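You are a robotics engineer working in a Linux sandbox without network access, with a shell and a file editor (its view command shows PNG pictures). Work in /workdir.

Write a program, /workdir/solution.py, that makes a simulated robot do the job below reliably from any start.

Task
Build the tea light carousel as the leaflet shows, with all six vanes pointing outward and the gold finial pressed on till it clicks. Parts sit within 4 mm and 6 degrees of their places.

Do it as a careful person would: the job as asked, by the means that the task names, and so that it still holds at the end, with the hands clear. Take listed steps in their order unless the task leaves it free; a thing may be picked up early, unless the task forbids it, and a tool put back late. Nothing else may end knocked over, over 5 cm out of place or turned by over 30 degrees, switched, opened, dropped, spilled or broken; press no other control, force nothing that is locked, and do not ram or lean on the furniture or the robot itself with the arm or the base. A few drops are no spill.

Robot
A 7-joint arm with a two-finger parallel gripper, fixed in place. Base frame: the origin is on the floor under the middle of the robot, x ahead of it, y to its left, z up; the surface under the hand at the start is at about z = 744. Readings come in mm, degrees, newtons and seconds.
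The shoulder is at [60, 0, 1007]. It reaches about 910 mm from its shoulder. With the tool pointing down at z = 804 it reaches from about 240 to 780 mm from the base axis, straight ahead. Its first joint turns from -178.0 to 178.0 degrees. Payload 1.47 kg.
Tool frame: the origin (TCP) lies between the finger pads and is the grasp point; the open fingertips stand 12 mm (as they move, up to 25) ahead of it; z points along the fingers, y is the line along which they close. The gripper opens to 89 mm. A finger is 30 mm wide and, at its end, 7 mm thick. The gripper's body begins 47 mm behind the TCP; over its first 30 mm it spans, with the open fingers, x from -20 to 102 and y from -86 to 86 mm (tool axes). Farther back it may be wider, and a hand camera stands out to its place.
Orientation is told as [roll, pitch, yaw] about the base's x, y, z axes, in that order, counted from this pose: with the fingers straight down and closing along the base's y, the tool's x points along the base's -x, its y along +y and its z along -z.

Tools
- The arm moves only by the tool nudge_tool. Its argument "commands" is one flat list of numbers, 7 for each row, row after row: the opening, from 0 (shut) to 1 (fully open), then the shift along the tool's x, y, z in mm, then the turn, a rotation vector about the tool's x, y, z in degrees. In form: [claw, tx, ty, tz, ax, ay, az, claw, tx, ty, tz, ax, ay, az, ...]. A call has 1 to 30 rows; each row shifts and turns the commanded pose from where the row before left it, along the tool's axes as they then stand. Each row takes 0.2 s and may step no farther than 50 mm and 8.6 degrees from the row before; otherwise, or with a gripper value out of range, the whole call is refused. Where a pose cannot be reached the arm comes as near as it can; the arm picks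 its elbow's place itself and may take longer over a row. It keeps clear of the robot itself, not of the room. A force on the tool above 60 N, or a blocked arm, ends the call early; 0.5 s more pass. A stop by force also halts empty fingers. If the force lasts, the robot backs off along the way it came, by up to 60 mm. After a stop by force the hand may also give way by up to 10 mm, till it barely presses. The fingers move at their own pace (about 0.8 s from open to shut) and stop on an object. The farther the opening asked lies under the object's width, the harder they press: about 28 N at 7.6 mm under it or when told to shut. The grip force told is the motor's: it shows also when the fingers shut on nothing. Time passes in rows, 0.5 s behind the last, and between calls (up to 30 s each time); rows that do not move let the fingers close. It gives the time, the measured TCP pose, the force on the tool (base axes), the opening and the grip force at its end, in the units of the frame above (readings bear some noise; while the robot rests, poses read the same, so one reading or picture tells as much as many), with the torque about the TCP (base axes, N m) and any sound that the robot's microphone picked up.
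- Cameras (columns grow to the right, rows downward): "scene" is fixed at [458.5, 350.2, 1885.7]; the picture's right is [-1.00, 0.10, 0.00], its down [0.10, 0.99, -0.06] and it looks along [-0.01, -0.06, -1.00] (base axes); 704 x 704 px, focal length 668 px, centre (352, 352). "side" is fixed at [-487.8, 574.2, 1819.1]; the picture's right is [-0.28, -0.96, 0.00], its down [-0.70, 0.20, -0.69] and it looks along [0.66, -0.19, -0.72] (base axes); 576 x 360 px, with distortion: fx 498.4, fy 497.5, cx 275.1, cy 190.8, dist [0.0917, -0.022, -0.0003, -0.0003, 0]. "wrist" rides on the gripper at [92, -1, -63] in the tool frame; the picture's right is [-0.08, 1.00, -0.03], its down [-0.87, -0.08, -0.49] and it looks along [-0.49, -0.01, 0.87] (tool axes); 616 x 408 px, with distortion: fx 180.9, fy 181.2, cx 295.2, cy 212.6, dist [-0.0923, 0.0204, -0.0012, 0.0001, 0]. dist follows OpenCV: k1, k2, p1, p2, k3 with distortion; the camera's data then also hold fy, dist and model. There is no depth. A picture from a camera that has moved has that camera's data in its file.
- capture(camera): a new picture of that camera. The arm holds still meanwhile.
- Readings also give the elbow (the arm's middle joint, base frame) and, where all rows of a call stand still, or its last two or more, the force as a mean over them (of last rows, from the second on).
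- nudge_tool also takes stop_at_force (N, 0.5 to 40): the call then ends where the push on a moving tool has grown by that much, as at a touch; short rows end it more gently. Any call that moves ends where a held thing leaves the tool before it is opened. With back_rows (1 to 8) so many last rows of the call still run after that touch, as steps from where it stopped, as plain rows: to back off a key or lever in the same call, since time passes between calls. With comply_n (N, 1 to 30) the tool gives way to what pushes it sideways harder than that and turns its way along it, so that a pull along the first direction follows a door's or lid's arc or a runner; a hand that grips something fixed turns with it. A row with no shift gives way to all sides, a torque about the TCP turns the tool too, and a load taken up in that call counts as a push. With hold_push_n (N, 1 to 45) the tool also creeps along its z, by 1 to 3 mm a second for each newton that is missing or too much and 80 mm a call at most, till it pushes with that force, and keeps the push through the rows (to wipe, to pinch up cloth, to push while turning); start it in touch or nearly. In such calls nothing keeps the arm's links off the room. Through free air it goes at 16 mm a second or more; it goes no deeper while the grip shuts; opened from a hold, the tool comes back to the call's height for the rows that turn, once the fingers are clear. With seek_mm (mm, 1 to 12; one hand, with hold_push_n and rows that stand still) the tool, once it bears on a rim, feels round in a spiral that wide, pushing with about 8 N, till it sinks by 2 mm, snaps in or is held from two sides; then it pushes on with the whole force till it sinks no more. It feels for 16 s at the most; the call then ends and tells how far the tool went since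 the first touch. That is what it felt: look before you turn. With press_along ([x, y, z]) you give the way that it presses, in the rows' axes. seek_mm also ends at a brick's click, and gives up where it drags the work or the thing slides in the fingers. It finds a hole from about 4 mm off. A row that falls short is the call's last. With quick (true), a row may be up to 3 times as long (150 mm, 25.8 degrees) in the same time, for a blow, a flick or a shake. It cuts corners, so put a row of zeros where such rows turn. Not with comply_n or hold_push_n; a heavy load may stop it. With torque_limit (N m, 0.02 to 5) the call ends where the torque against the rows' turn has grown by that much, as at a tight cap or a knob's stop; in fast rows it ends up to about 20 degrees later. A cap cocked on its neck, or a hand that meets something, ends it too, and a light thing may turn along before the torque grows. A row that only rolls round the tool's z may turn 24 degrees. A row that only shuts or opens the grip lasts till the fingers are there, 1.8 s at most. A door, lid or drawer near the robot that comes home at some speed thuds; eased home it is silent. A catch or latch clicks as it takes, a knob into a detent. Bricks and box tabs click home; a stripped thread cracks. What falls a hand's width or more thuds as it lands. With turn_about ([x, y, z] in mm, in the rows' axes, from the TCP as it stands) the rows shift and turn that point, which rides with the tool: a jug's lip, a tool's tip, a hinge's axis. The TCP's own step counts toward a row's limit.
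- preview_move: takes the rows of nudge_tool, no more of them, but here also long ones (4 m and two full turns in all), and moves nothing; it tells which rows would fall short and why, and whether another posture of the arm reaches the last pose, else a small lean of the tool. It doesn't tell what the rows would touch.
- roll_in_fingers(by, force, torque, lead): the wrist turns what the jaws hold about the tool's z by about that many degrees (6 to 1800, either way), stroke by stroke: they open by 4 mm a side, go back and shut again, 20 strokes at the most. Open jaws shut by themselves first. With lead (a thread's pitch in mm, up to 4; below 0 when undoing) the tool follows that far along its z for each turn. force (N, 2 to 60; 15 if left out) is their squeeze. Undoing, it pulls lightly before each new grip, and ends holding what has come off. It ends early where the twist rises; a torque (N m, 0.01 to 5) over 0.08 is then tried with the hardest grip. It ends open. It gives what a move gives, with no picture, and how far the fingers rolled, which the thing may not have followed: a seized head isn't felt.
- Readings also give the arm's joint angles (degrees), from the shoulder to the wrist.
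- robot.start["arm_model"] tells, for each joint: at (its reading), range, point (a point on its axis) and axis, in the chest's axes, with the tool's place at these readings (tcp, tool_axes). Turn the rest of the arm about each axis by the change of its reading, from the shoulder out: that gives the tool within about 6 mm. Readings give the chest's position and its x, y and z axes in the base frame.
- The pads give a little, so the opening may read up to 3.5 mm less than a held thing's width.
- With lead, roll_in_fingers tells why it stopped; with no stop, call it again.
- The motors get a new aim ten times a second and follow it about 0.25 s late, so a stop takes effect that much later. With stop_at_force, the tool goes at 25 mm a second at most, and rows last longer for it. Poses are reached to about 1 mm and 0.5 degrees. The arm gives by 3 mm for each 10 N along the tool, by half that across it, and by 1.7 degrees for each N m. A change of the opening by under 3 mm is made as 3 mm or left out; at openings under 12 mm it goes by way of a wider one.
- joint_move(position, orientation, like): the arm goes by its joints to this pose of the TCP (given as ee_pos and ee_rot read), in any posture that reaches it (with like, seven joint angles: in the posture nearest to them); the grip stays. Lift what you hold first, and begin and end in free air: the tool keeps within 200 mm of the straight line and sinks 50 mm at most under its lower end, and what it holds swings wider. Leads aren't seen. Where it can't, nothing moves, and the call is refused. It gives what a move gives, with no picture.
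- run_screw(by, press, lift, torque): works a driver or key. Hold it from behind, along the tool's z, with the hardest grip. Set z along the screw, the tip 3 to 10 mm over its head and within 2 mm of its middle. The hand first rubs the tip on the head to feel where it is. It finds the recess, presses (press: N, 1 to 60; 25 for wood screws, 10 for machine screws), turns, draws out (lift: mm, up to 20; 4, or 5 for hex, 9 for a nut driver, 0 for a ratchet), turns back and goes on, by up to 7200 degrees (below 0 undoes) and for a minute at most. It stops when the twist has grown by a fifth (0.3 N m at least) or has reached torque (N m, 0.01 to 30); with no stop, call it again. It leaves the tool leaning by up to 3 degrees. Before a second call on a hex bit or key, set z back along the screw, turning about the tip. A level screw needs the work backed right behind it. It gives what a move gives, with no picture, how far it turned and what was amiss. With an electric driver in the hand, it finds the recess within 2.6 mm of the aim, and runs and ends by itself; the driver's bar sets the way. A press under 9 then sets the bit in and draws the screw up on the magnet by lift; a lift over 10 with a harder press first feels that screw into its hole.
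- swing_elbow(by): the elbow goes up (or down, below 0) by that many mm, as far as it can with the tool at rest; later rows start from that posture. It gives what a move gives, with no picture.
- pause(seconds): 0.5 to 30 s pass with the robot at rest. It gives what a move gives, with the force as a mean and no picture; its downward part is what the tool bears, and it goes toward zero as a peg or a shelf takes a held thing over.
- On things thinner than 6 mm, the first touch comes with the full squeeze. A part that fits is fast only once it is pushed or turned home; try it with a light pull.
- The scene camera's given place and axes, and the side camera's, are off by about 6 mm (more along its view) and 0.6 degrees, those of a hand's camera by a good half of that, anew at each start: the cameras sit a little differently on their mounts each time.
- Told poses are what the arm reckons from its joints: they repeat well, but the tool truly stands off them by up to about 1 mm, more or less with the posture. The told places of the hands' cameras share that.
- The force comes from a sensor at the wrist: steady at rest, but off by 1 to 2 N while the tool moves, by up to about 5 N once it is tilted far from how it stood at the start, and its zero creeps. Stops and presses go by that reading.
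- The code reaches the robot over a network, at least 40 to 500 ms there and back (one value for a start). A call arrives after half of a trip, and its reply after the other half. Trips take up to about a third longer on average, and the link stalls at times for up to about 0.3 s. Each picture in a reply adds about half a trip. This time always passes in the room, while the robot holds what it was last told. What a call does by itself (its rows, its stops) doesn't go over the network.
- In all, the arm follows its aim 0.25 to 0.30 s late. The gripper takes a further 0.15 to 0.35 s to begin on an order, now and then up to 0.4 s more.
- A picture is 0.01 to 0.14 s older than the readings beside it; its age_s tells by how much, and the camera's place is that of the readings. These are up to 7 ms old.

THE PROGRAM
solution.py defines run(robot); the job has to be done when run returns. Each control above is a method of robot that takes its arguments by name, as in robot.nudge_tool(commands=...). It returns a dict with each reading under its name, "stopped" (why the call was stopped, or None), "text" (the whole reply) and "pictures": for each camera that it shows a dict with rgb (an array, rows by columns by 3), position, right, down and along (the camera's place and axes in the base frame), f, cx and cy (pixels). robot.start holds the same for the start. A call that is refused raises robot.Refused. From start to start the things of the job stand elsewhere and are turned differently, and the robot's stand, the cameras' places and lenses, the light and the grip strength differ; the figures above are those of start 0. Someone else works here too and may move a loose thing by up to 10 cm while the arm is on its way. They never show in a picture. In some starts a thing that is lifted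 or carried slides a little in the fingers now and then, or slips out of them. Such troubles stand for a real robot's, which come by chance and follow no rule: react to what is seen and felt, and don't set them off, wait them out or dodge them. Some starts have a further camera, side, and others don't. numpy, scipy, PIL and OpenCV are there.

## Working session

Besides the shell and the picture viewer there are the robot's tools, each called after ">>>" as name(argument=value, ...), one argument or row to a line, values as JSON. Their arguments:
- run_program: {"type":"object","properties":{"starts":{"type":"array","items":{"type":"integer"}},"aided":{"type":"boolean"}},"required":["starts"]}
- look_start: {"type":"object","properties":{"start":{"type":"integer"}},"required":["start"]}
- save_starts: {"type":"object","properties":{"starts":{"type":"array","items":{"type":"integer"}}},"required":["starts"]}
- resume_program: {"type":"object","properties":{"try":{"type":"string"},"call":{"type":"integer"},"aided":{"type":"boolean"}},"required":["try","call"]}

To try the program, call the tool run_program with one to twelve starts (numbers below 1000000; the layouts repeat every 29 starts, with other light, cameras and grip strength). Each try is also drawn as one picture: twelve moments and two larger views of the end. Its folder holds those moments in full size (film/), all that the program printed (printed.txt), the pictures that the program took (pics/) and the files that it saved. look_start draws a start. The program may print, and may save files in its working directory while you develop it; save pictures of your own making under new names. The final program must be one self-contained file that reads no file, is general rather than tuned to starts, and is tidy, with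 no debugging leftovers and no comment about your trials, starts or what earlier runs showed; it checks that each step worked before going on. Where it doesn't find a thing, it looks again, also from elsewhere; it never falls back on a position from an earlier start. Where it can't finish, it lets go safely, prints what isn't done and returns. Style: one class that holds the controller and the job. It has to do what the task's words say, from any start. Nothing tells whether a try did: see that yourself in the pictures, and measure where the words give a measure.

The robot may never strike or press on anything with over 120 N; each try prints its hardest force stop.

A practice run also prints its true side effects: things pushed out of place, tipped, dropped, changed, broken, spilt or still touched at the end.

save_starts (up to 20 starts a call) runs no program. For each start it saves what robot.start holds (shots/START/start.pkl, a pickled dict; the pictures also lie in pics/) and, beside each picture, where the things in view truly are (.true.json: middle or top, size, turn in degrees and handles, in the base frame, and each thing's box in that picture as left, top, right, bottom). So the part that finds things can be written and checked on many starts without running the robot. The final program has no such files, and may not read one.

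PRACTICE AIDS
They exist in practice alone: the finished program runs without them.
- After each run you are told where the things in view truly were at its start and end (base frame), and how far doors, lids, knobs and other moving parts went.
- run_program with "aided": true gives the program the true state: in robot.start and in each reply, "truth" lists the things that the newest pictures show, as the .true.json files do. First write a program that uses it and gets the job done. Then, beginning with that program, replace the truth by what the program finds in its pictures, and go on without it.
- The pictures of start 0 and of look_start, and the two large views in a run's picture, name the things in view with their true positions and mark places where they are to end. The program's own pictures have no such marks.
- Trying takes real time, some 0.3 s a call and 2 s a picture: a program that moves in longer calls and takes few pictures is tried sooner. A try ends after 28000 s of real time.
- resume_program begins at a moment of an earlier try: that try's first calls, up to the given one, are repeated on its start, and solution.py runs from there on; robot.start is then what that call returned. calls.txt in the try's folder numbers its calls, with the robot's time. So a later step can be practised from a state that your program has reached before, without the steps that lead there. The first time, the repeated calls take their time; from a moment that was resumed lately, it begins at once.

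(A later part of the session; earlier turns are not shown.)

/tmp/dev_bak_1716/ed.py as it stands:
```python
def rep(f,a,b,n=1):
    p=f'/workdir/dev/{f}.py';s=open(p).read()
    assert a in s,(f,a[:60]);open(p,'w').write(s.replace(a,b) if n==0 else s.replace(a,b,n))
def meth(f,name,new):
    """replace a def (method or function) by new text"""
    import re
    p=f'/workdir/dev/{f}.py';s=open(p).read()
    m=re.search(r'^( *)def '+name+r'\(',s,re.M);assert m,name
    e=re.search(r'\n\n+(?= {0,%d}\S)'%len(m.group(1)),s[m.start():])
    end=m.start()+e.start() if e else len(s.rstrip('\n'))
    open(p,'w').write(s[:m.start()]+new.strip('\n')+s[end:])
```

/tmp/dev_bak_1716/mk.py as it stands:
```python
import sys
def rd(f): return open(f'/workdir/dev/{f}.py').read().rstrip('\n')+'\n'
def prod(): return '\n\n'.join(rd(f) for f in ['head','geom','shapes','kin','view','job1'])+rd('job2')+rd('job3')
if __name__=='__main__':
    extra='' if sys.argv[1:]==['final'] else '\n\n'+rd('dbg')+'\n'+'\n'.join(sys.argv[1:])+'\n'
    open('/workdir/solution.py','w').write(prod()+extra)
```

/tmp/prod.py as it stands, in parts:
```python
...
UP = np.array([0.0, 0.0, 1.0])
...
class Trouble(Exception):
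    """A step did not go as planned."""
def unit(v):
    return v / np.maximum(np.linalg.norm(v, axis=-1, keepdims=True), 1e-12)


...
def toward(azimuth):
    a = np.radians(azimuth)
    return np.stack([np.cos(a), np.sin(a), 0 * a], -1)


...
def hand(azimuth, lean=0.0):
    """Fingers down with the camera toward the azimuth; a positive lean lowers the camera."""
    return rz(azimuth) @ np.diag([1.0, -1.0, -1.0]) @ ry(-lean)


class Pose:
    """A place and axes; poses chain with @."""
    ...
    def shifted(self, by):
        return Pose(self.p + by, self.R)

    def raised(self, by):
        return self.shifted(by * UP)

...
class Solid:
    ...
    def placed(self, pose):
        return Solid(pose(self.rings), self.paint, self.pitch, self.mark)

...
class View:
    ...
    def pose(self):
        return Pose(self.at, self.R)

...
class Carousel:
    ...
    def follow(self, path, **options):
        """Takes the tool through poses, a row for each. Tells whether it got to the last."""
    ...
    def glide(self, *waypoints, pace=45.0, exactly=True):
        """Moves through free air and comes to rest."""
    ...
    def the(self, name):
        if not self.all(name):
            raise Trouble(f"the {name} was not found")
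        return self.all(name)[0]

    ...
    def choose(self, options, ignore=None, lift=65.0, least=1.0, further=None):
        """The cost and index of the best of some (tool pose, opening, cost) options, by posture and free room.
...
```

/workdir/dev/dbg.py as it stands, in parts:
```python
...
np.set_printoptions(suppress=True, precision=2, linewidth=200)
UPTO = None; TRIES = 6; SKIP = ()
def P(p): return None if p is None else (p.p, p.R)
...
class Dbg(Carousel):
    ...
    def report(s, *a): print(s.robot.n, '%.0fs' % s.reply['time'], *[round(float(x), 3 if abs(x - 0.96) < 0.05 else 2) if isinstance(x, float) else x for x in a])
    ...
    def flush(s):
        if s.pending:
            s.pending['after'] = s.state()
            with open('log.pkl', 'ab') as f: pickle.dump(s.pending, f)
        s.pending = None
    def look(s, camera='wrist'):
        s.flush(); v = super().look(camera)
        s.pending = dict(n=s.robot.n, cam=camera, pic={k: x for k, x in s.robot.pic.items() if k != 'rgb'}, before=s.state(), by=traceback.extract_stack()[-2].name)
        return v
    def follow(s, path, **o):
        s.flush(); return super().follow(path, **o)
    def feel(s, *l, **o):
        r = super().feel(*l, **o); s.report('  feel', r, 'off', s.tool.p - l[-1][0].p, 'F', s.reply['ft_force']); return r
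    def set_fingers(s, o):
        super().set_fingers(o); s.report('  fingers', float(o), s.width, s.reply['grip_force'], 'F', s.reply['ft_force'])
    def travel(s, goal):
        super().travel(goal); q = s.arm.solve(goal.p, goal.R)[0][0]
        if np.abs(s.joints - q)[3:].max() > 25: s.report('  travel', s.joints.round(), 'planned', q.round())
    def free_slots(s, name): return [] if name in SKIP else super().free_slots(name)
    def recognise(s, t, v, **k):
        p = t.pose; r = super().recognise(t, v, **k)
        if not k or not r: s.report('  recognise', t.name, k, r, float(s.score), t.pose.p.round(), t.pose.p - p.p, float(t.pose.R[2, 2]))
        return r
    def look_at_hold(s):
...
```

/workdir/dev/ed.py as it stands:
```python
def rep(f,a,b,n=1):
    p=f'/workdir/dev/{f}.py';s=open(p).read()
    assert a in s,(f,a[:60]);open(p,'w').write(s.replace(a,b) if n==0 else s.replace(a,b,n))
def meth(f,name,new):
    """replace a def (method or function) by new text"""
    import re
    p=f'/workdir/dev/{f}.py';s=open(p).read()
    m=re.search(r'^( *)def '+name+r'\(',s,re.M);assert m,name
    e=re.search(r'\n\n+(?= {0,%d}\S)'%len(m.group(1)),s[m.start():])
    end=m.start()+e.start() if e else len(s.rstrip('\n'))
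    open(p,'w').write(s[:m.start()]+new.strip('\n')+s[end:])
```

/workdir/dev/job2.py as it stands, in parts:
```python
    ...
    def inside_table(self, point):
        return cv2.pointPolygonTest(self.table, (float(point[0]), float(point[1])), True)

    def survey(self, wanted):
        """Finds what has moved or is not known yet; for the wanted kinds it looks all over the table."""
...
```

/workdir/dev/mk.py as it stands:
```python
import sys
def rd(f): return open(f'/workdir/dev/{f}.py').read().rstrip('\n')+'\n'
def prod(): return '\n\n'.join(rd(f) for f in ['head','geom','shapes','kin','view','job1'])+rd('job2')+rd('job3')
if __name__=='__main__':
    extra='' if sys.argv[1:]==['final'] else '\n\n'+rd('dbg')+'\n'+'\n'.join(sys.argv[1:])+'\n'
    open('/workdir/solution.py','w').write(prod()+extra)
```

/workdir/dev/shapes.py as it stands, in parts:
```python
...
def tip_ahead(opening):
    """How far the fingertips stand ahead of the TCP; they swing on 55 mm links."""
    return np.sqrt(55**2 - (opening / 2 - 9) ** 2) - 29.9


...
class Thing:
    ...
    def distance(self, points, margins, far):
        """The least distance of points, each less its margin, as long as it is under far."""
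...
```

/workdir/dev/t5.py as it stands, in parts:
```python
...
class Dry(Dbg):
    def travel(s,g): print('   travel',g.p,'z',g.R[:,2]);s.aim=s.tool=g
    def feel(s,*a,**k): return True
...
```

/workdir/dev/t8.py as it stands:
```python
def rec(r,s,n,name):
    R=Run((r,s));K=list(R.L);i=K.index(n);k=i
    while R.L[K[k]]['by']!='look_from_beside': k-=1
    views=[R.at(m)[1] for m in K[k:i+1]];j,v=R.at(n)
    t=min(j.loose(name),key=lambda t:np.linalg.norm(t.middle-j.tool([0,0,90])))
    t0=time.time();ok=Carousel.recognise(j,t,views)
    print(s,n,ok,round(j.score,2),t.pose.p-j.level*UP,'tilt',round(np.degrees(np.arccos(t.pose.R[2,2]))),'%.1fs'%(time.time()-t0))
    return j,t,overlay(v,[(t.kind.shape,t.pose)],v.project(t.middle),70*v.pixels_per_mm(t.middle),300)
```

```bash
cd /workdir && python3 - <<'E'
exec(open('/workdir/dev/ed.py').read())
meth('job3','push_clear','''
    def push_clear(self, thing):
        """Pushes a part that cannot be gripped where it lies into easier reach, with the shut fingertips."""
        points, ways, options = thing.pose(thing.kind.shape.edges[::3, 0]), [], []

        def room(shift):
            gaps = [other.distance(points + shift, np.zeros(len(points)), 45) for other in self.things if other is not thing]
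            return min(self.inside_table(thing.middle + shift), *gaps)

        for heading in range(0, 360, 15):
            way, floor = toward(heading), max(points[:, 2].min(), self.level)
            rooms = [room(by * way) for by in (15, 30, 50, 70)]
            reach = np.hypot(*(thing.middle + 70 * way - self.arm.shoulder)[:2])
            cost = abs(reach - 480) / 8 - rooms[-1] / 4 - min(*rooms, 4)
            rear = ((points - thing.middle) @ way)[np.abs((points - thing.middle) @ toward(heading + 90)) < 15].min()
            for turned, lean, back in product(range(0, 360, 45), (0, -15, -30, -45), (12, 25, 45)) if min(rooms) > -12 else ():
                tip = Pose([*(thing.middle + (rear - back) * way)[:2], floor + 4 - lean / 4], hand(heading + turned, lean))
                ways.append((60 + back) * way)
                options.append((tip @ Pose(-tip_ahead(0) * UP), 0, cost - lean / 15))

        def on_the_way(index):
            return max(self.choose([(options[index][0].shifted(share * ways[index]), 0, 0)], thing)[0] for share in (0.3, 0.65, 1))

        index = self.choose(options, further=on_the_way)[1] if options else None
        if index is None:
            raise Trouble(f"the {thing.name} cannot be reached")
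        start, self.opening = options[index][0], 0
        self.travel(start.raised(65))
        if self.feel((start.raised(20), 5), (start, 2.5)):
            self.feel((start.shifted(ways[index]), 3), force=8)
        self.glide(self.aim.shifted(-8 * unit(ways[index])), self.aim.raised(65), pace=12, exactly=False)
        self.things.remove(thing)
        self.survey([thing.name])
''')
E
dev/x "
exec(open('dev/t8.py').read());exec(open('dev/t5.py').read())
ims=[]
for a in ((21,11,513,'vane'),(21,11,556,'vane')):
    j,t,im=rec(*a);ims.append(im)
    j.__class__=Dry;t0=time.time()
    try: Carousel.push_clear(j,t)
    except Trouble as e: print(e)
    print('   %.1fs'%(time.time()-t0));why(j,t)
many([(21,11,513,'vane',130)],size=500)
"
```

```text
11 513 True 0.92 [ 505.   -269.04   18.13] tilt 31 0.5s
the vane cannot be reached
   2.3s
0 42 ik 38 38 table ok 38 8.9 things ok 0 all 0
6 42 ik 34 34 table ok 40 10.3 things ok 0 all 0
12 44 ik 36 36 table ok 42 11.9 things ok 0 all 0
20 26 ik 26 26 table ok 26 8.3 things ok 0 all 0
30 20 ik 20 20 table ok 20 10.7 things ok 0 all 0
42 22 ik 18 18 table ok 10 4.5 things ok 0 all 0
52 12 ik 8 8 table ok 0 0.4 things ok 0 all 0
62 10 ik 0 0 table ok 0 -2.3 things ok 0 all 0
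70 14 ik 0 0 table ok 0 -3.2 things ok 0 all 0
80 12 ik 2 0 table ok 0 -0.7 things ok 0 all 0
11 556 True 0.91 [ 505.01 -269.84   18.11] tilt 31 0.5s
the vane cannot be reached
   1.7s
0 42 ik 34 34 table ok 38 8.9 things ok 0 all 0
6 42 ik 34 34 table ok 40 10.3 things ok 0 all 0
12 44 ik 36 36 table ok 42 11.9 things ok 0 all 0
20 26 ik 26 26 table ok 26 8.3 things ok 0 all 0
30 20 ik 20 20 table ok 20 10.6 things ok 0 all 0
42 22 ik 18 18 table ok 10 4.5 things ok 0 all 0
52 12 ik 8 8 table ok 0 0.4 things ok 0 all 0
62 10 ik 0 0 table ok 0 -2.3 things ok 0 all 0
70 14 ik 0 0 table ok 0 -3.3 things ok 0 all 0
80 12 ik 0 0 table ok 0 -0.7 things ok 0 all 0
```

View /workdir/v/a.png

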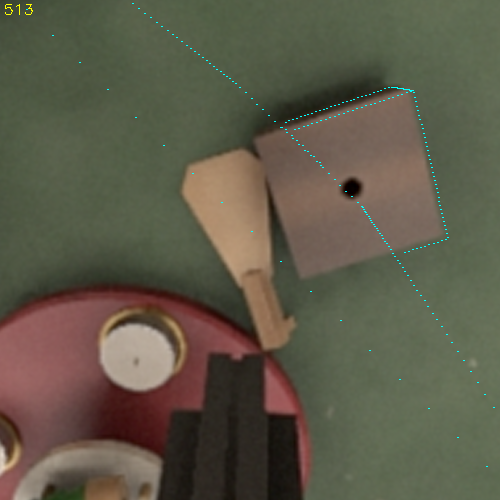

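```bash
cd /workdir && dev/x "
for d in sorted(glob.glob('runs/02[012]*')):
    R=Run((int(d[5:8]),d.split('start')[1]));last={};out=''
    for n,e in R.L.items():
        for nm in ('leaflet','block','rack'):
            T=[t for t in e['after']['things'] if t[0]==nm]
            p=np.r_[T[0][1][0][:2],azimuth_of(T[0][1][1][:,0])] if T else np.zeros(3)
            if n>10 and (nm not in last and nm=='leaflet' or nm in last and np.abs(p-last[nm])[:2].max()>12): out+=f' {n}:{nm[:4]}{p.round().astype(int)}'
            if n>10: last[nm]=p
    print(d[5:],out)
"
```

```text
020_start2  12:leaf[712 -87  10] 19:leaf[0 0 0] 19:bloc[0 0 0] 19:rack[0 0 0] 20:leaf[710 -87  10] 20:bloc[ 538 -309   13] 20:rack[487 222  76]
020_start4  12:leaf[674 477  39] 23:leaf[0 0 0] 23:bloc[0 0 0] 23:rack[0 0 0] 24:leaf[679 469  38] 24:bloc[640 142  18] 24:rack[346 529 125]
020_start5  11:leaf[686  22   4] 19:leaf[686  38   4] 19:bloc[ 612 -228   80] 19:rack[464 285  99] 24:leaf[0 0 0] 24:bloc[0 0 0] 24:rack[0 0 0] 27:leaf[691  37   4] 27:bloc[ 613 -231   80] 27:rack[465 289  98]
020_start6  12:leaf[727  51   5] 21:leaf[0 0 0] 21:bloc[0 0 0] 21:rack[0 0 0] 22:leaf[738  49   5] 22:bloc[ 571 -145   15] 22:rack[513 367  90]
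021_start10  12:leaf[577 488  58] 22:leaf[0 0 0] 22:bloc[0 0 0] 22:rack[0 0 0] 25:leaf[576 496  58] 25:bloc[614 227  61] 25:rack[258 581 141]
021_start11  11:leaf[ 704 -220   -3] 25:leaf[0 0 0] 25:bloc[0 0 0] 25:rack[0 0 0] 26:leaf[ 716 -226   -4] 26:bloc[ 561 -337   81] 26:rack[502 179  75]
021_start12  12:leaf[ 672 -258  -10] 20:leaf[0 0 0] 20:bloc[0 0 0] 20:rack[0 0 0] 21:leaf[ 680 -257   -9] 21:bloc[ 489 -325    6] 21:rack[582 223  48]
021_start7  12:leaf[719 136  17] 18:leaf[702 136  17] 18:bloc[ 538 -161   84] 18:rack[450 351  93] 22:leaf[0 0 0] 22:bloc[0 0 0] 22:rack[0 0 0] 25:leaf[717 145  16] 25:bloc[ 541 -159   84] 25:rack[450 348  94]
021_start8  12:leaf[578 522  39] 22:leaf[0 0 0] 22:bloc[0 0 0] 22:rack[0 0 0] 25:leaf[570 524  39] 25:bloc[586 186  31] 25:rack[267 570 119]
021_start9  12:leaf[ 728 -149   -4] 20:leaf[ 713 -147   -4] 20:bloc[ 472 -275   10] 20:rack[466 197  90] 23:leaf[0 0 0] 23:bloc[0 0 0] 23:rack[0 0 0] 24:leaf[ 717 -149   -5] 24:bloc[ 471 -273   10] 24:rack[469 197  89]
022_start11  11:leaf[ 704 -220   -3] 25:leaf[0 0 0] 25:bloc[0 0 0] 25:rack[0 0 0] 26:leaf[ 716 -226   -4] 26:bloc[ 560 -337   81] 26:rack[502 179  75]
022_start13  11:leaf[597 581  53] 22:leaf[0 0 0] 22:bloc[0 0 0] 22:rack[0 0 0] 23:leaf[593 570  54] 23:bloc[702 234  46] 23:rack[316 527 -39]
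022_start14  11:leaf[786 173  39] 23:leaf[0 0 0] 23:bloc[0 0 0] 23:rack[0 0 0] 24:leaf[780 168  40] 24:bloc[611 -48  58] 24:rack[365 384 121]
022_start15  12:leaf[ 672 -244  -14] 16:leaf[ 685 -247  -14] 16:bloc[ 440 -359   71] 16:rack[552  81  68] 19:leaf[0 0 0] 19:bloc[0 0 0] 19:rack[0 0 0] 20:leaf[ 687 -246  -13] 20:bloc[ 438 -358   73] 20:rack[552  88  68]
022_start16  11:leaf[687 170   1] 26:leaf[0 0 0] 26:bloc[0 0 0] 26:rack[0 0 0] 27:leaf[687 179   1] 27:bloc[500  46  14] 27:rack[399 459  97]
022_start17  11:leaf[669 -88  -3] 19:leaf[677 -65  -3] 19:bloc[ 357 -227   25] 19:rack[499 200  75] 21:leaf[0 0 0] 21:bloc[0 0 0] 21:rack[0 0 0] 22:leaf[686 -68  -2] 22:bloc[ 356 -231   25] 22:rack[502 203  75]
022_start18  11:leaf[806 238  38] 21:leaf[0 0 0] 21:bloc[0 0 0] 21:rack[0 0 0] 22:leaf[795 245  38] 22:bloc[668  19  21] 22:rack[376 464 137]
022_start19  11:leaf[722 155  18] 17:leaf[708 159  18] 17:bloc[584 -44  24] 17:rack[422 447  97] 21:leaf[0 0 0] 21:bloc[0 0 0] 21:rack[0 0 0] 22:leaf[707 160  18] 22:bloc[585 -43  25] 22:rack[420 446  98]
022_start9  12:leaf[ 728 -150   -4] 20:leaf[ 713 -147   -4] 20:bloc[ 472 -275   10] 20:rack[466 197  90] 24:leaf[0 0 0] 24:bloc[0 0 0] 24:rack[0 0 0] 25:leaf[ 717 -149   -5] 25:bloc[ 472 -273   10] 25:rack[469 197  89]
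```

```bash
cd /workdir && python3 - <<'E'
exec(open('/workdir/dev/ed.py').read())
rep('dbg','SKIP = ()','SKIP = (); DROPS = {}; NEAR = (40, 160)')
rep('dbg','''        s.flush(); return super().follow(path, **o)
''','''        s.flush()
        if s.drop and s.held:
            d = [np.hypot(*((p @ s.in_hand)(s.held.kind.shape.middle) - s.the('base').pose.p)[:2]) for p in path]
            if min(d) < s.drop:
                k = int(np.argmax(np.array(d) < s.drop)); s.drop = 0; super().follow(path[:k + 1]); was = s.opening
                s.opening = s.width + 8; super().follow([s.aim]); s.opening = was; super().follow([s.aim]); s.report('SIMDROP', d[k], s.aim.p[2] - s.level)
                return False
        return super().follow(path, **o)
    drop = 0; placed = Counter()
    def place(s):
        s.placed[s.held.name] += 1
        if s.placed[s.held.name] in DROPS.get(s.held.name, ()): s.drop = np.random.default_rng(int(s.level * 100) + s.robot.n).uniform(*NEAR)
        return super().place()
    def lookouts(s, *a):
        if s.drop: s.drop = 1e3
        return super().lookouts(*a)
''')
s=open('/workdir/dev/q').read()
s=s.replace("        print(part,l[:170])","""        if k=='plan' or k=='calibrated' or k=='!' and 'snap' in l or 'left the fingers' in l: continue
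        if k=='seat' and nums[1]>0.4 and max(map(abs,nums[2:5]))<2.2 and max(map(abs,nums[5:8]))<5.5: continue
        if k=='bearer' and max(map(abs,nums[1:7]))<4 and max(nums[9:])>0.5: continue
        if k=='inhand' and 'True' in l and nums[-1]>0.45: continue
        if k=='feel' and -9<nums[3]<-5: continue
        if k=='recognise' and 'reach' in l: continue
        if k=='PUTDOWN': print(part,w[0],'PD',end='; ');continue
        print(part,re.sub(r'stopped in row \\d+: the held thing ','',l)[:150])""")
open('/workdir/dev/q','w').write(s)
E
python3 dev/mk.py "SKIP=('tea light','tree','turntable');DROPS={'vane':(4,)}" && python3 -c "import solution"
```

```text
(no output)
```

>>> run_program(
  starts=[9,14,15,18,19],
)

```text
start 9: the program ran to its end; ended at 688 s after 363 calls; force stops 0; side effects: none; picture: runs/023_start9/film.png
truly, at the start (base frame, mm): carousel base middle [532.0, -116.0, 754.0], turned 75.0 degrees; tea light middle [350.0, -168.0, 739.0], turned 33.0 degrees; tea light middle [327.0, -385.0, 739.0], turned -79.0 degrees; tea light middle [586.0, -527.0, 739.0], turned -110.0 degrees; tea light middle [600.0, -256.0, 739.0], turned -118.0 degrees; carousel spindle middle [470.0, -274.0, 833.0], turned -49.0 degrees; turntable middle [354.0, -70.0, 744.0], turned -17.0 degrees; fir tree middle [543.0, -371.0, 758.0], turned -162.0 degrees; fir tree middle [332.0, -297.0, 758.0], turned -116.0 degrees; fir tree middle [564.0, -418.0, 758.0], turned 113.0 degrees; fir tree middle [757.0, -440.0, 758.0], turned -64.0 degrees; vane hub middle [299.0, 158.0, 739.0], turned 101.0 degrees; wooden vane middle [525.0, 381.0, 738.0], turned -113.0 degrees; wooden vane middle [366.0, 387.0, 738.0], turned 109.0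 degrees; wooden vane middle [361.0, 210.0, 738.0], turned 166.0 degrees; wooden vane middle [602.0, 163.0, 738.0], turned 45.0 degrees
truly, at the end (base frame, mm): carousel base middle [532.0, -116.0, 754.0], turned 75.0 degrees; tea light middle [350.0, -168.0, 739.0], turned 33.0 degrees; tea light middle [327.0, -385.0, 739.0], turned -79.0 degrees; tea light middle [586.0, -527.0, 739.0], turned -110.0 degrees; tea light middle [600.0, -256.0, 739.0], turned -118.0 degrees; carousel spindle middle [533.0, -117.0, 846.0], turned 51.0 degrees; turntable middle [354.0, -70.0, 744.0], turned -17.0 degrees; fir tree middle [543.0, -371.0, 758.0], turned -162.0 degrees; fir tree middle [332.0, -297.0, 758.0], turned -116.0 degrees; fir tree middle [564.0, -418.0, 758.0], turned 113.0 degrees; fir tree middle [757.0, -440.0, 758.0], turned -64.0 degrees; vane hub middle [534.0, -117.0, 922.0], turned 43.0 degrees; wooden vane middle [525.0, 381.0, 738.0], turned -113.0 degrees; wooden vane middle [598.0, -96.0, 760.0], turned -102.0 degrees; wooden vane middle [487.0, -161.0, 929.0], turned -137.0 degrees; wooden vane middle [548.0, -179.0, 927.0], turned -77.0 degrees

start 14: the program ran to its end; ended at 766 s after 430 calls; force stops 0; side effects: none; picture: runs/023_start14/film.png
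truly, at the start (base frame, mm): carousel base middle [557.0, 183.0, 768.0], turned -54.0 degrees; tea light middle [251.0, 200.0, 751.0], turned 91.0 degrees; tea light middle [541.0, -197.0, 751.0], turned 144.0 degrees; tea light middle [702.0, -10.0, 751.0], turned 43.0 degrees; tea light middle [731.0, -59.0, 751.0], turned 0.0 degrees; carousel spindle middle [612.0, -48.0, 847.0], turned -31.0 degrees; turntable middle [348.0, 172.0, 757.0], turned -134.0 degrees; fir tree middle [609.0, -237.0, 771.0], turned -131.0 degrees; fir tree middle [669.0, -127.0, 771.0], turned 58.0 degrees; fir tree middle [653.0, 62.0, 771.0], turned 104.0 degrees; fir tree middle [819.0, -191.0, 771.0], turned 77.0 degrees; vane hub middle [513.0, -104.0, 751.0], turned 64.0 degrees; wooden vane middle [493.0, 463.0, 751.0], turned -52.0 degrees; wooden vane middle [417.0, 618.0, 751.0], turned -175.0 degrees; wooden vane middle [219.0, 337.0, 751.0], turned 128.0 degrees; wooden vane middle [417.0, 386.0, 769.0], turned 31.0 degrees
truly, at the end (base frame, mm): carousel base middle [557.0, 183.0, 768.0], turned -54.0 degrees; tea light middle [251.0, 200.0, 751.0], turned 91.0 degrees; tea light middle [541.0, -197.0, 751.0], turned 144.0 degrees; tea light middle [702.0, -10.0, 751.0], turned 43.0 degrees; tea light middle [731.0, -59.0, 751.0], turned 0.0 degrees; carousel spindle middle [559.0, 184.0, 861.0], turned 53.0 degrees; turntable middle [348.0, 172.0, 757.0], turned -134.0 degrees; fir tree middle [609.0, -237.0, 771.0], turned -131.0 degrees; fir tree middle [669.0, -127.0, 771.0], turned 58.0 degrees; fir tree middle [653.0, 62.0, 771.0], turned 104.0 degrees; fir tree middle [819.0, -191.0, 771.0], turned 77.0 degrees; vane hub middle [560.0, 184.0, 938.0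], turned 22.0 degrees; wooden vane middle [500.0, 160.0, 947.0], turned -158.0 degrees; wooden vane middle [509.0, 224.0, 946.0], turned 142.0 degrees; wooden vane middle [551.0, 120.0, 946.0], turned -98.0 degrees; wooden vane middle [611.0, 145.0, 945.0], turned -38.0 degrees

start 15: the program ran to its end; ended at 537 s after 306 calls; force stops 0; side effects: none; picture: runs/023_start15/film.png
truly, at the start (base frame, mm): carousel base middle [458.0, -161.0, 768.0], turned -96.0 degrees; tea light middle [517.0, -405.0, 752.0], turned 47.0 degrees; tea light middle [363.0, -484.0, 752.0], turned -179.0 degrees; tea light middle [264.0, -476.0, 752.0], turned -151.0 degrees; tea light middle [288.0, -598.0, 752.0], turned -44.0 degrees; carousel spindle middle [439.0, -361.0, 847.0], turned -127.0 degrees; turntable middle [395.0, 82.0, 757.0], turned -85.0 degrees; fir tree middle [617.0, -240.0, 771.0], turned 105.0 degrees; fir tree middle [368.0, -551.0, 771.0], turned -172.0 degrees; fir tree middle [272.0, -531.0, 771.0], turned 98.0 degrees; fir tree middle [413.0, -416.0, 771.0], turned -30.0 degrees; vane hub middle [269.0, -378.0, 752.0], turned 160.0 degrees; wooden vane middle [641.0, 188.0, 770.0], turned -22.0 degrees; wooden vane middle [643.0, 287.0, 751.0], turned 145.0 degrees; wooden vane middle [603.0, 94.0, 770.0], turned -22.0 degrees; wooden vane middle [647.0, -44.0, 751.0], turned 90.0 degrees
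truly, at the end (base frame, mm): carousel base middle [458.0, -161.0, 768.0], turned -96.0 degrees; tea light middle [517.0, -405.0, 752.0], turned 47.0 degrees; tea light middle [363.0, -484.0, 752.0], turned -179.0 degrees; tea light middle [264.0, -476.0, 752.0], turned -151.0 degrees; tea light middle [288.0, -598.0, 752.0], turned -44.0 degrees; carousel spindle middle [459.0, -161.0, 860.0], turned -59.0 degrees; turntable middle [395.0, 82.0, 757.0], turned -85.0 degrees; fir tree middle [617.0, -240.0, 771.0], turned 105.0 degrees; fir tree middle [368.0, -551.0, 771.0], turned -172.0 degrees; fir tree middle [272.0, -531.0, 771.0], turned 98.0 degrees; fir tree middle [413.0, -416.0, 771.0], turned -30.0 degrees; vane hub middle [460.0, -162.0, 937.0], turned 129.0 degrees; wooden vane middle [641.0, 188.0, 769.0], turned -22.0 degrees; wooden vane middle [643.0, 287.0, 751.0], turned 145.0 degrees; wooden vane middle [397.0, -171.0, 946.0], turned -171.0 degrees; wooden vane middle [479.0, -167.0, 770.0], turned -122.0 degrees

start 18: the program ran to its end; ended at 809 s after 466 calls; force stops 0; side effects: none; picture: runs/023_start18/film.png
truly, at the start (base frame, mm): carousel base middle [489.0, 231.0, 766.0], turned -33.0 degrees; tea light middle [726.0, 209.0, 750.0], turned 1.0 degrees; tea light middle [512.0, -21.0, 750.0], turned 60.0 degrees; tea light middle [607.0, 116.0, 750.0], turned 153.0 degrees; tea light middle [359.0, 136.0, 750.0], turned -78.0 degrees; carousel spindle middle [669.0, 19.0, 844.0], turned -156.0 degrees; turntable middle [298.0, 270.0, 756.0], turned 144.0 degrees; fir tree middle [599.0, -23.0, 770.0], turned -57.0 degrees; fir tree middle [707.0, -99.0, 770.0], turned 45.0 degrees; fir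 tree middle [711.0, -50.0, 770.0], turned 19.0 degrees; fir tree middle [811.0, 1.0, 770.0], turned 138.0 degrees; vane hub middle [667.0, -230.0, 750.0], turned 52.0 degrees; wooden vane middle [262.0, 612.0, 750.0], turned 58.0 degrees; wooden vane middle [431.0, 656.0, 750.0], turned 139.0 degrees; wooden vane middle [656.0, 332.0, 750.0], turned -75.0 degrees; wooden vane middle [424.0, 481.0, 768.0], turned 47.0 degrees
truly, at the end (base frame, mm): carousel base middle [489.0, 231.0, 766.0], turned -33.0 degrees; tea light middle [726.0, 209.0, 750.0], turned 1.0 degrees; tea light middle [512.0, -21.0, 750.0], turned 60.0 degrees; tea light middle [607.0, 116.0, 750.0], turned 153.0 degrees; tea light middle [359.0, 136.0, 750.0], turned -78.0 degrees; carousel spindle middle [490.0, 232.0, 857.0], turned -87.0 degrees; turntable middle [298.0, 270.0, 756.0], turned 144.0 degrees; fir tree middle [599.0, -23.0, 770.0], turned -57.0 degrees; fir tree middle [707.0, -99.0, 770.0], turned 45.0 degrees; fir tree middle [711.0, -50.0, 770.0], turned 19.0 degrees; fir tree middle [811.0, 1.0, 770.0], turned 138.0 degrees; vane hub middle [491.0, 233.0, 932.0], turned 42.0 degrees; wooden vane middle [431.0, 252.0, 941.0], turned 162.0 degrees; wooden vane middle [444.0, 191.0, 941.0], turned -138.0 degrees; wooden vane middle [551.0, 213.0, 940.0], turned -18.0 degrees; wooden vane middle [504.0, 171.0, 940.0], turned -78.0 degrees

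start 19: the program ran to its end; ended at 823 s after 428 calls; force stops 0; side effects: none; picture: runs/023_start19/film.png
truly, at the start (base frame, mm): carousel base middle [393.0, 145.0, 772.0], turned 48.0 degrees; tea light middle [357.0, -167.0, 756.0], turned -28.0 degrees; tea light middle [506.0, -188.0, 756.0], turned 107.0 degrees; tea light middle [678.0, -107.0, 756.0], turned -96.0 degrees; tea light middle [358.0, 657.0, 756.0], turned 77.0 degrees; carousel spindle middle [586.0, -41.0, 852.0], turned 111.0 degrees; turntable middle [329.0, 337.0, 762.0], turned -52.0 degrees; fir tree middle [485.0, -123.0, 776.0], turned 3.0 degrees; fir tree middle [741.0, -110.0, 776.0], turned -153.0 degrees; fir tree middle [516.0, -9.0, 776.0], turned -22.0 degrees; fir tree middle [664.0, 119.0, 776.0], turned 146.0 degrees; vane hub middle [340.0, -65.0, 756.0], turned -90.0 degrees; wooden vane middle [262.0, 538.0, 756.0], turned 52.0 degrees; wooden vane middle [548.0, 654.0, 755.0], turned 76.0 degrees; wooden vane middle [276.0, 422.0, 755.0], turned 175.0 degrees; wooden vane middle [660.0, 488.0, 755.0], turned -53.0 degrees
truly, at the end (base frame, mm): carousel base middle [393.0, 145.0, 772.0], turned 48.0 degrees; tea light middle [357.0, -167.0, 756.0], turned -28.0 degrees; tea light middle [506.0, -188.0, 756.0], turned 107.0 degrees; tea light middle [678.0, -107.0, 756.0], turned -96.0 degrees; tea light middle [358.0, 657.0, 756.0], turned 77.0 degrees; carousel spindle middle [394.0, 144.0, 866.0], turned -151.0 degrees; turntable middle [329.0, 337.0, 762.0], turned -52.0 degrees; fir tree middle [485.0, -123.0, 776.0], turned 3.0 degrees; fir tree middle [741.0, -110.0, 776.0], turned -153.0 degrees; fir tree middle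 [516.0, -9.0, 776.0], turned -22.0 degrees; fir tree middle [664.0, 119.0, 776.0], turned 146.0 degrees; vane hub middle [396.0, 144.0, 943.0], turned -86.0 degrees; wooden vane middle [450.0, 179.0, 950.0], turned 34.0 degrees; wooden vane middle [338.0, 172.0, 952.0], turned 154.0 degrees; wooden vane middle [454.0, 115.0, 949.0], turned -26.0 degrees; wooden vane middle [400.0, 79.0, 950.0], turned -86.0 degrees
```

```bash
cd /workdir && dev/q
```

```text
## 023_start14
fini 90 PD; vane  ! 233 ['heard: thud, thud'] [-0.1, -0.1, -0.1]
vane 234 SIMDROP 77.13 310.0
vane 248 recognise vane {} True 0.84 [383. 404. 782.] [-0.93 -9.83 20.07] 0.932
vane  ! 269 ['heard: thud, thud'] [-0.3, -0.4, 0.0]
vane 274 seat 0.11 [ 0.74 -1.06 -0.61] [ 1.06 -1.89 1.19]
vane 280 recognise vane {} True 0.51 [565. 240. 752.] [ 19.53 42.68 -200.04] -0.68
vane 280 DRAG [565.38 240.03 751.53]
vane vane (3 to go): the vane cannot be reached.
vane 291 recognise vane {} True 0.46 [514. 228. 752.] [-51.5 -11.56 -0. ] -0.68
vane 291 DRAG [513.88 228.47 751.53]
vane vane (3 to go): the vane cannot be reached.
vane 303 recognise vane {} True 0.938 [514. 347. 764.] [ 0.36 118.62 11.98] 0.9
vane 314 PD; vane 366 inhand False [-0.82 0.03 0.01] [-2.31 -0.11 0.01]
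vane 395 PD; vane END None cpu 96 real 788
## 023_start15
vane 128 inhand False [-1.01 -0.23 -0.45] [-2.26 1.07 0.26]
vane 216 PD; vane  ! 237 ['heard: thud'] [0.1, -0.3, 1.0]
vane 238 SIMDROP 65.53 284.58
vane 258 recognise vane {} True 0.86 [ 495. -124. 751.] [-20.53 -4.79 -11.51] 0.17
vane 258 DRAG [ 495.12 -123.53 750.62]
vane vane (3 to go): the vane cannot be reached.
vane 275 recognise vane {} True 0.82 [ 495. -123. 751.] [-20.07 -4.65 -11.51] 0.17
vane 275 DRAG [ 495.04 -123.36 750.62]
vane vane (3 to go): the vane cannot be reached.
vane 293 recognise vane {} True 0.9 [ 503. -131. 780.] [-25.82 -13.53 18.12] 0.87
vane 293 DRAG [ 503.2 -130.96 780.25]
vane vane (3 to go): the vane cannot be reached.
vane 302 DRAG [ 503.26 -131.14 780.25]
vane vane (3 to go): the vane cannot be reached.
vane Not done: vane (3 to go) and the steps after it.
vane END vane (3 to go) cpu 74 real 550
## 023_start18
fini 87 PD; vane 178 feel False off [ 0.45 0.43 10.56] F [-0.4, -0.9, 0.6]
vane 179 feel False off [0.45 0.13 9.46] F [-1.0, -1.2, 0.8]
vane  ! 185 left the tool ['heard: thud'] [0.2, -0.6, -0.1]
vane  ! 186 ['heard: thud'] [0.2, -0.6, 0.2]
vane  ! 237 ['heard: thud'] [0.3, -0.6, -0.3]
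vane 238 SIMDROP 89.81 314.87
vane 261 PD; vane 277 PD; vane 290 recognise vane {} True 0.936 [232. 488. 762.] [-5.17 25.53 1.18] 0.84
vane 323 DRAG [646. 374.31 760.83]
vane 342 inhand False [0.15 1.04 0.22] [-3.94 1.23 0.21]
vane 343 PD; vane  ! 420 left the tool [] [0.2, -1.0, 0.6]
vane END None cpu 104 real 838
## 023_start19
vane 129 PD; vane  ! 240 ['heard: thud'] [-0.8, 0.0, -0.2]
vane 241 SIMDROP 86.97 315.61
vane 265 PD; vane 282 PD; vane 294 recognise vane {} True 1.04 [578. 224. 767.] [ 5.38 -22.17 0.02] 0.86
vane 303 PD; vane 348 PD; vane 392 PD; vane END None cpu 89 real 806
## 023_start9
 7 sight 0.5 [ 540.22 -115.61 718.46] [-0.35 -0.14 29.69]
vane  ! 219 ['heard: thud'] [-0.1, 0.1, -0.5]
vane 220 SIMDROP 94.68 309.67
vane 242 recognise vane {} False 0.12 [476. 231. 762.] [0. 0. 0.] 0.999
vane vane (3 to go): a vane is not where it was seen.
vane 279 feel False off [ 1.1 -0.83 3.82] F [0.1, 0.1, 1.0]
vane 292 recognise vane {} False 0.11 [477. 231. 762.] [0. 0. 0.] 0.999
vane vane (2 to go): a vane is not where it was seen.
vane 316 recognise vane {} True 0.71 [597. -52. 748.] [ 28.61 -12.44 -1.35] 0.914
vane 316 DRAG [597.26 -52.24 747.81]
vane vane (2 to go): the vane cannot be reached.
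vane 327 DRAG [595.28 -49.37 737.88]
vane vane (2 to go): the vane cannot be reached.
vane 338 DRAG [597.57 -49.16 737.88]
vane vane (2 to go): the vane cannot be reached.
vane 348 DRAG [597.09 -47.98 737.88]
vane vane (2 to go): the vane cannot be reached.
vane 359 DRAG [601.3 -50.66 746.48]
vane vane (2 to go): the vane cannot be reached.
vane Not done: vane (2 to go) and the steps after it.
vane END vane (2 to go) cpu 91 real 669
```

```bash
cd /workdir; wc -l dev/*.py; cat dev/mk.py; cat dev/head.py dev/geom.py
```

```text
    36 dev/base.py
    32 dev/col.py
   111 dev/dbg.py
    67 dev/dims.py
    14 dev/dims2.py
    17 dev/dims3.py
    21 dev/dims4.py
    11 dev/ed.py
    22 dev/expl.py
    36 dev/fit0.py
   134 dev/geom.py
   126 dev/head.py
   234 dev/job1.py
   335 dev/job2.py
   428 dev/job3.py
    87 dev/kin.py
     6 dev/mk.py
     7 dev/mont.py
   217 dev/shapes.py
    21 dev/t1.py
    20 dev/t2.py
    13 dev/t3.py
     9 dev/t4.py
    32 dev/t5.py
     8 dev/t6.py
    16 dev/t7.py
     8 dev/t8.py
    72 dev/tl.py
   268 dev/view.py
    38 dev/view0.py
  2446 total
import sys
def rd(f): return open(f'/workdir/dev/{f}.py').read().rstrip('\n')+'\n'
def prod(): return '\n\n'.join(rd(f) for f in ['head','geom','shapes','kin','view','job1'])+rd('job2')+rd('job3')
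if __name__=='__main__':
    extra='' if sys.argv[1:]==['final'] else '\n\n'+rd('dbg')+'\n'+'\n'.join(sys.argv[1:])+'\n'
    open('/workdir/solution.py','w').write(prod()+extra)
import copy
import re
from collections import Counter, namedtuple
from contextlib import suppress
from functools import cached_property, lru_cache, partial
from itertools import islice, product

import cv2
import numpy as np
from scipy.optimize import least_squares
from scipy.spatial import ConvexHull, cKDTree
from scipy.spatial.transform import Rotation

UP = np.array([0.0, 0.0, 1.0])
FINGERS_DOWN = np.diag([-1.0, 1.0, -1.0])
FULL_OPENING = 88.8

# The robot's own mast, which the elbow has to keep away from.
MAST = np.array([-100.0, 165.0])

# The kit's measures in mm for a base of 224 mm, each from its part's own origin.
BASE_TOP, RING_TOP, SOCKET_TOP, RING_ORBIT = 19.7, 24.5, 49.5, 85.0
SPINDLE_FOOT, COLLAR_TOP, SHAFT_TOP, PIN_TOP, BLOCK_TOP = 34.0, 7.0, 141.6, 171.1, 40.0
DISC_TOP, PEG_TOP, PEG_ORBIT = 5.9, 14.6, 35.0
HUB_TOP, HOLE_ORBIT, FINIAL_TOP, BALL_RADIUS = 15.8, 20.0, 44.9, 9.65
STEM_HALF, VANE_PEG = 5.9, 19.4

# Colour classes: mean and spread of log(R/G), log(B/G) and log(G), each taken against the table's.
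PAINTS = [
    ("table", (0.00, 0.00, 0.00), (0.06, 0.09, 0.25)),
    ("table", (0.04, -0.03, -0.45), (0.07, 0.11, 0.35)),
    ("green", (-0.47, -0.46, 0.00), (0.17, 0.19, 0.45)),
    ("red", (1.10, 0.18, -0.50), (0.22, 0.16, 0.42)),
    ("red", (0.72, 0.13, 0.05), (0.11, 0.12, 0.24)),
    ("wood", (0.37, -0.09, 0.55), (0.07, 0.10, 0.25)),
    ("wood", (0.43, -0.24, 0.15), (0.07, 0.11, 0.28)),
    ("brown", (0.50, 0.00, -0.45), (0.10, 0.13, 0.36)),
    ("brown", (0.41, 0.07, 0.00), (0.06, 0.08, 0.22)),
    ("gold", (0.45, -0.85, 0.20), (0.12, 0.35, 0.50)),
    ("white", (0.22, 0.15, 0.75), (0.05, 0.08, 0.28)),
    ("grey", (0.18, 0.15, -0.40), (0.07, 0.10, 0.70)),
]

ROUND = ("base", "turntable", "hub", "spindle", "tea light", "tree", "finial")

# How far a thing may stray in x, y, z (mm) and about them (degrees), on the table or on other things.
SLIDING = (5, 5, 0.05, 0.02, 0.02, 5)
LEANING = (5, 5, 5, 8, 8, 5)

# By how much the fingers open to let go of a part, and how far they may squeeze a tea light's thin cup.
RELEASE, SQUEEZE = 5.0, 2.4

# Where a part is offered to its seat, in mm toward the camera and across; a new look precedes each group.
SEARCH = ([(0, 0)], [(0, 0), (1.3, 0), (-1.3, 0)], [(0, 1.3), (0, -1.3), (2.6, 0), (-2.6, 0)])

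# How often one step is tried.
TRIES = 12

Fit = namedtuple("Fit", "pose support supports covariance")

# The tool's pose in the part's frame; short is how far above its seat the part has to be let go.
Grasp = namedtuple("Grasp", "pose width opening short cost firm")

# The leaflet's steps in their order: where each part sits on its bearer, and how deep it goes in.
Seat = namedtuple("Seat", "bearer height orbit depth")
STEPS = {
    "tea light": Seat("base", BASE_TOP, RING_ORBIT, RING_TOP - BASE_TOP),
    "spindle": Seat("base", BASE_TOP + SPINDLE_FOOT, 0, SOCKET_TOP - BASE_TOP),
    "turntable": Seat("spindle", COLLAR_TOP, 0, PIN_TOP - COLLAR_TOP),
    "tree": Seat("turntable", DISC_TOP, PEG_ORBIT, PEG_TOP - DISC_TOP),
    "hub": Seat("spindle", SHAFT_TOP, 0, PIN_TOP - SHAFT_TOP),
    "finial": Seat("hub", HUB_TOP, 0, PIN_TOP - SHAFT_TOP - HUB_TOP),
    "vane": Seat("hub", HUB_TOP + STEM_HALF, HOLE_ORBIT, VANE_PEG - STEM_HALF),
}


class Trouble(Exception):
    """A step did not go as planned."""


def unit(v):
    return v / np.maximum(np.linalg.norm(v, axis=-1, keepdims=True), 1e-12)


def best(scored):
    """Of (score, anything) pairs, the one with the highest score."""
    return max(scored, key=lambda pair: pair[0])


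def turn(vector):
    """Rotation matrix of a rotation vector in degrees."""
    return Rotation.from_rotvec(vector, degrees=True).as_matrix()


def turn_of(R):
    return Rotation.from_matrix(R).as_rotvec(degrees=True)


def rx(a):
    return turn([a, 0, 0])


def ry(a):
    return turn([0, a, 0])


def rz(a):
    return turn([0, 0, a])


def toward(azimuth):
    a = np.radians(azimuth)
    return np.stack([np.cos(a), np.sin(a), 0 * a], -1)


def azimuth_of(v):
    return float(np.degrees(np.arctan2(v[1], v[0])))


def wrap(angle, period=360.0):
    return (angle + period / 2) % period - period / 2


def hand(azimuth, lean=0.0):
    """Fingers down with the camera toward the azimuth; a positive lean lowers the camera."""
    return rz(azimuth) @ np.diag([1.0, -1.0, -1.0]) @ ry(-lean)
class Pose:
    """A place and axes; poses chain with @."""

    def __init__(self, p=(0, 0, 0), R=None):
        self.p = np.array(p, float)
        self.R = np.eye(3) if R is None else np.array(R, float)

    def __matmul__(self, other):
        return Pose(self.p + self.R @ other.p, self.R @ other.R)

    def __call__(self, points):
        return np.asarray(points, float) @ self.R.T + self.p

    def inv(self):
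        return Pose(-self.p @ self.R, self.R.T)

    def shifted(self, by):
        return Pose(self.p + by, self.R)

    def raised(self, by):
        return self.shifted(by * UP)

    def twisted(self, twist):
        """Shifted by twist[:3] and turned about its own place by twist[3:], in outer axes."""
        return Pose(self.p + twist[:3], turn(twist[3:]) @ self.R)


class Solid:
    """A convex body lofted through polygons, with points along its edges."""

    def __init__(self, rings, paint, pitch=2.0, mark=False):
        rings = np.array(rings, float)
        self.rings, self.paint, self.pitch, self.mark = rings, paint, pitch, mark
        self.corners = rings.reshape(-1, 3)
        self.middle = middle = self.corners.mean(0)
        self.radius = np.linalg.norm(self.corners - middle, axis=1).max()
        after = np.roll(rings, -1, 1)

        def outward(normals, at):
            return unit(normals) * np.sign(((at - middle) * normals).sum(-1, keepdims=True))

        sides = outward(np.cross(after[1:] - rings[:-1], rings[1:] - after[:-1]), rings[:-1])
        ends = rings[[0, -1]]
        caps = outward(np.cross(ends, np.roll(ends, -1, 1)).sum(1), ends[:, 0])
        self.normals = np.vstack([sides.reshape(-1, 3), caps])
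        self.offsets = (self.normals * np.vstack([rings[:-1].reshape(-1, 3), ends[:, 0]])).sum(1)
        tiers = np.concatenate([np.broadcast_to(caps[0], sides[:1].shape), sides,
                                np.broadcast_to(caps[1], sides[:1].shape)])
        around = np.stack([rings, after, tiers[:-1], tiers[1:]], 2)
        along = np.stack([rings[:-1], rings[1:], sides, np.roll(sides, 1, 1)], 2)
        if mark:
            edges = around[-1][:, [0, 1, 3, 3]]
        else:
            edges = np.vstack([around.reshape(-1, 4, 3), along.reshape(-1, 4, 3)])
        counts = np.maximum(1, (np.linalg.norm(edges[:, 1] - edges[:, 0], axis=1) / pitch + 0.437).astype(int))
        share = np.concatenate([(np.arange(n) + 0.5) / n for n in counts])[:, None]
        a, b, left, right = np.repeat(edges, counts, 0).transpose(1, 0, 2)
        self.edges = np.stack([a + share * (b - a), unit(b - a), left, right], 1)

    def placed(self, pose):
        return Solid(pose(self.rings), self.paint, self.pitch, self.mark)

    def distance(self, points):
        return (points @ self.normals.T - self.offsets).max(-1)

    def hides(self, points, eye, grow):
        """Which points this body, grown by so much, hides from the eye."""
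        start = points @ self.normals.T - self.offsets - grow
        slope = (eye - points) @ self.normals.T
        at = -start / np.where(np.abs(slope) < 1e-9, 1e-9, slope)
        enters = np.where(slope <= -1e-9, at, 0).max(1, initial=0)
        leaves = np.where(slope > -1e-9, at, 1).min(1, initial=1)
        return enters < leaves


def lathe(profile, paint, at=(0, 0), sides=None, **more):
    """A round body from (radius, height) pairs."""
    sides = sides or int(np.clip(10 * np.sqrt(max(r for r, _ in profile)) + 0.37, 16, 96))
    circle = toward(np.arange(sides) * 360 / sides)
    return Solid([r * circle + [at[0], at[1], z] for r, z in profile], paint, **more)


def prism(outline, low, high, paint, **more):
    return Solid([[(x, y, z) for x, y in outline] for z in (low, high)], paint, **more)


def box(xs, ys, zs, paint, **more):
    return prism([(xs[0], ys[0]), (xs[1], ys[0]), (xs[1], ys[1]), (xs[0], ys[1])], *zs, paint, **more)


def round_hole(radius, z, at=(0, 0)):
    return lathe([(radius, z - 0.1), (radius, z)], "hole", at, mark=True)


def square_hole(x, half, z):
    return box((x - half, x + half), (-half, half), (z - 0.1, z), "hole", mark=True)


class Shape:
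    """A union of convex bodies, with the rims of its holes as marks. Edges count up to span from its axis."""

    def __init__(self, parts, scale=1.0, creases=True, span=np.inf):
        self.parts = [Solid(s.rings * scale, s.paint, s.pitch * scale, s.mark) for s in parts]
        self.solids = [s for s in self.parts if not s.mark]
        edges = np.vstack([s.edges for s in self.parts])
        paints = np.concatenate([[s.paint] * len(s.edges) for s in self.parts])
        near = np.hypot(*edges[:, 0, :2].T) < span
        self.edges, self.paints = edges[near], paints[near]
        fold = (self.edges[:, 2] * self.edges[:, 3]).sum(1)
        self.sharp = creases & (fold < 0.82) | (self.paints == "hole")
        self.corners = np.vstack([s.corners for s in self.solids])
        self.middle = (self.corners.min(0) + self.corners.max(0)) / 2
        self.radius = np.linalg.norm(self.corners - self.middle, axis=1).max()

    def hides(self, points, eye, grow):
        hidden, rays = np.zeros(len(points), bool), unit(points - eye)
        for solid in self.solids:
            to_middle = solid.middle - eye
            ask = ~hidden & (to_middle @ to_middle - (rays @ to_middle) ** 2 < (solid.radius + 2 * abs(grow)) ** 2)
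            if ask.any():
                hidden[ask] = solid.hides(points[ask], eye, grow)
        return hidden

    def seen_edges(self, pose, view, blockers=(), among=True):
        """Indices of the edge points that show as lines in the view."""
        eye = pose.inv()(view.at)
        facing = ((eye - self.edges[:, :1]) * self.edges[:, 2:]).sum(2) > 0
        index = np.flatnonzero(among & np.where(self.sharp, facing.any(1), facing[:, 0] != facing[:, 1]))
        index = index[view.shows(pose(self.edges[index, 0]))]
        index = index[~self.hides(self.edges[index, 0], eye, -0.12)]
        for shape, place in blockers:
            local = place.inv()
            index = index[~shape.hides((local @ pose)(self.edges[index, 0]), local(view.at), 1.2)]
        return index
```

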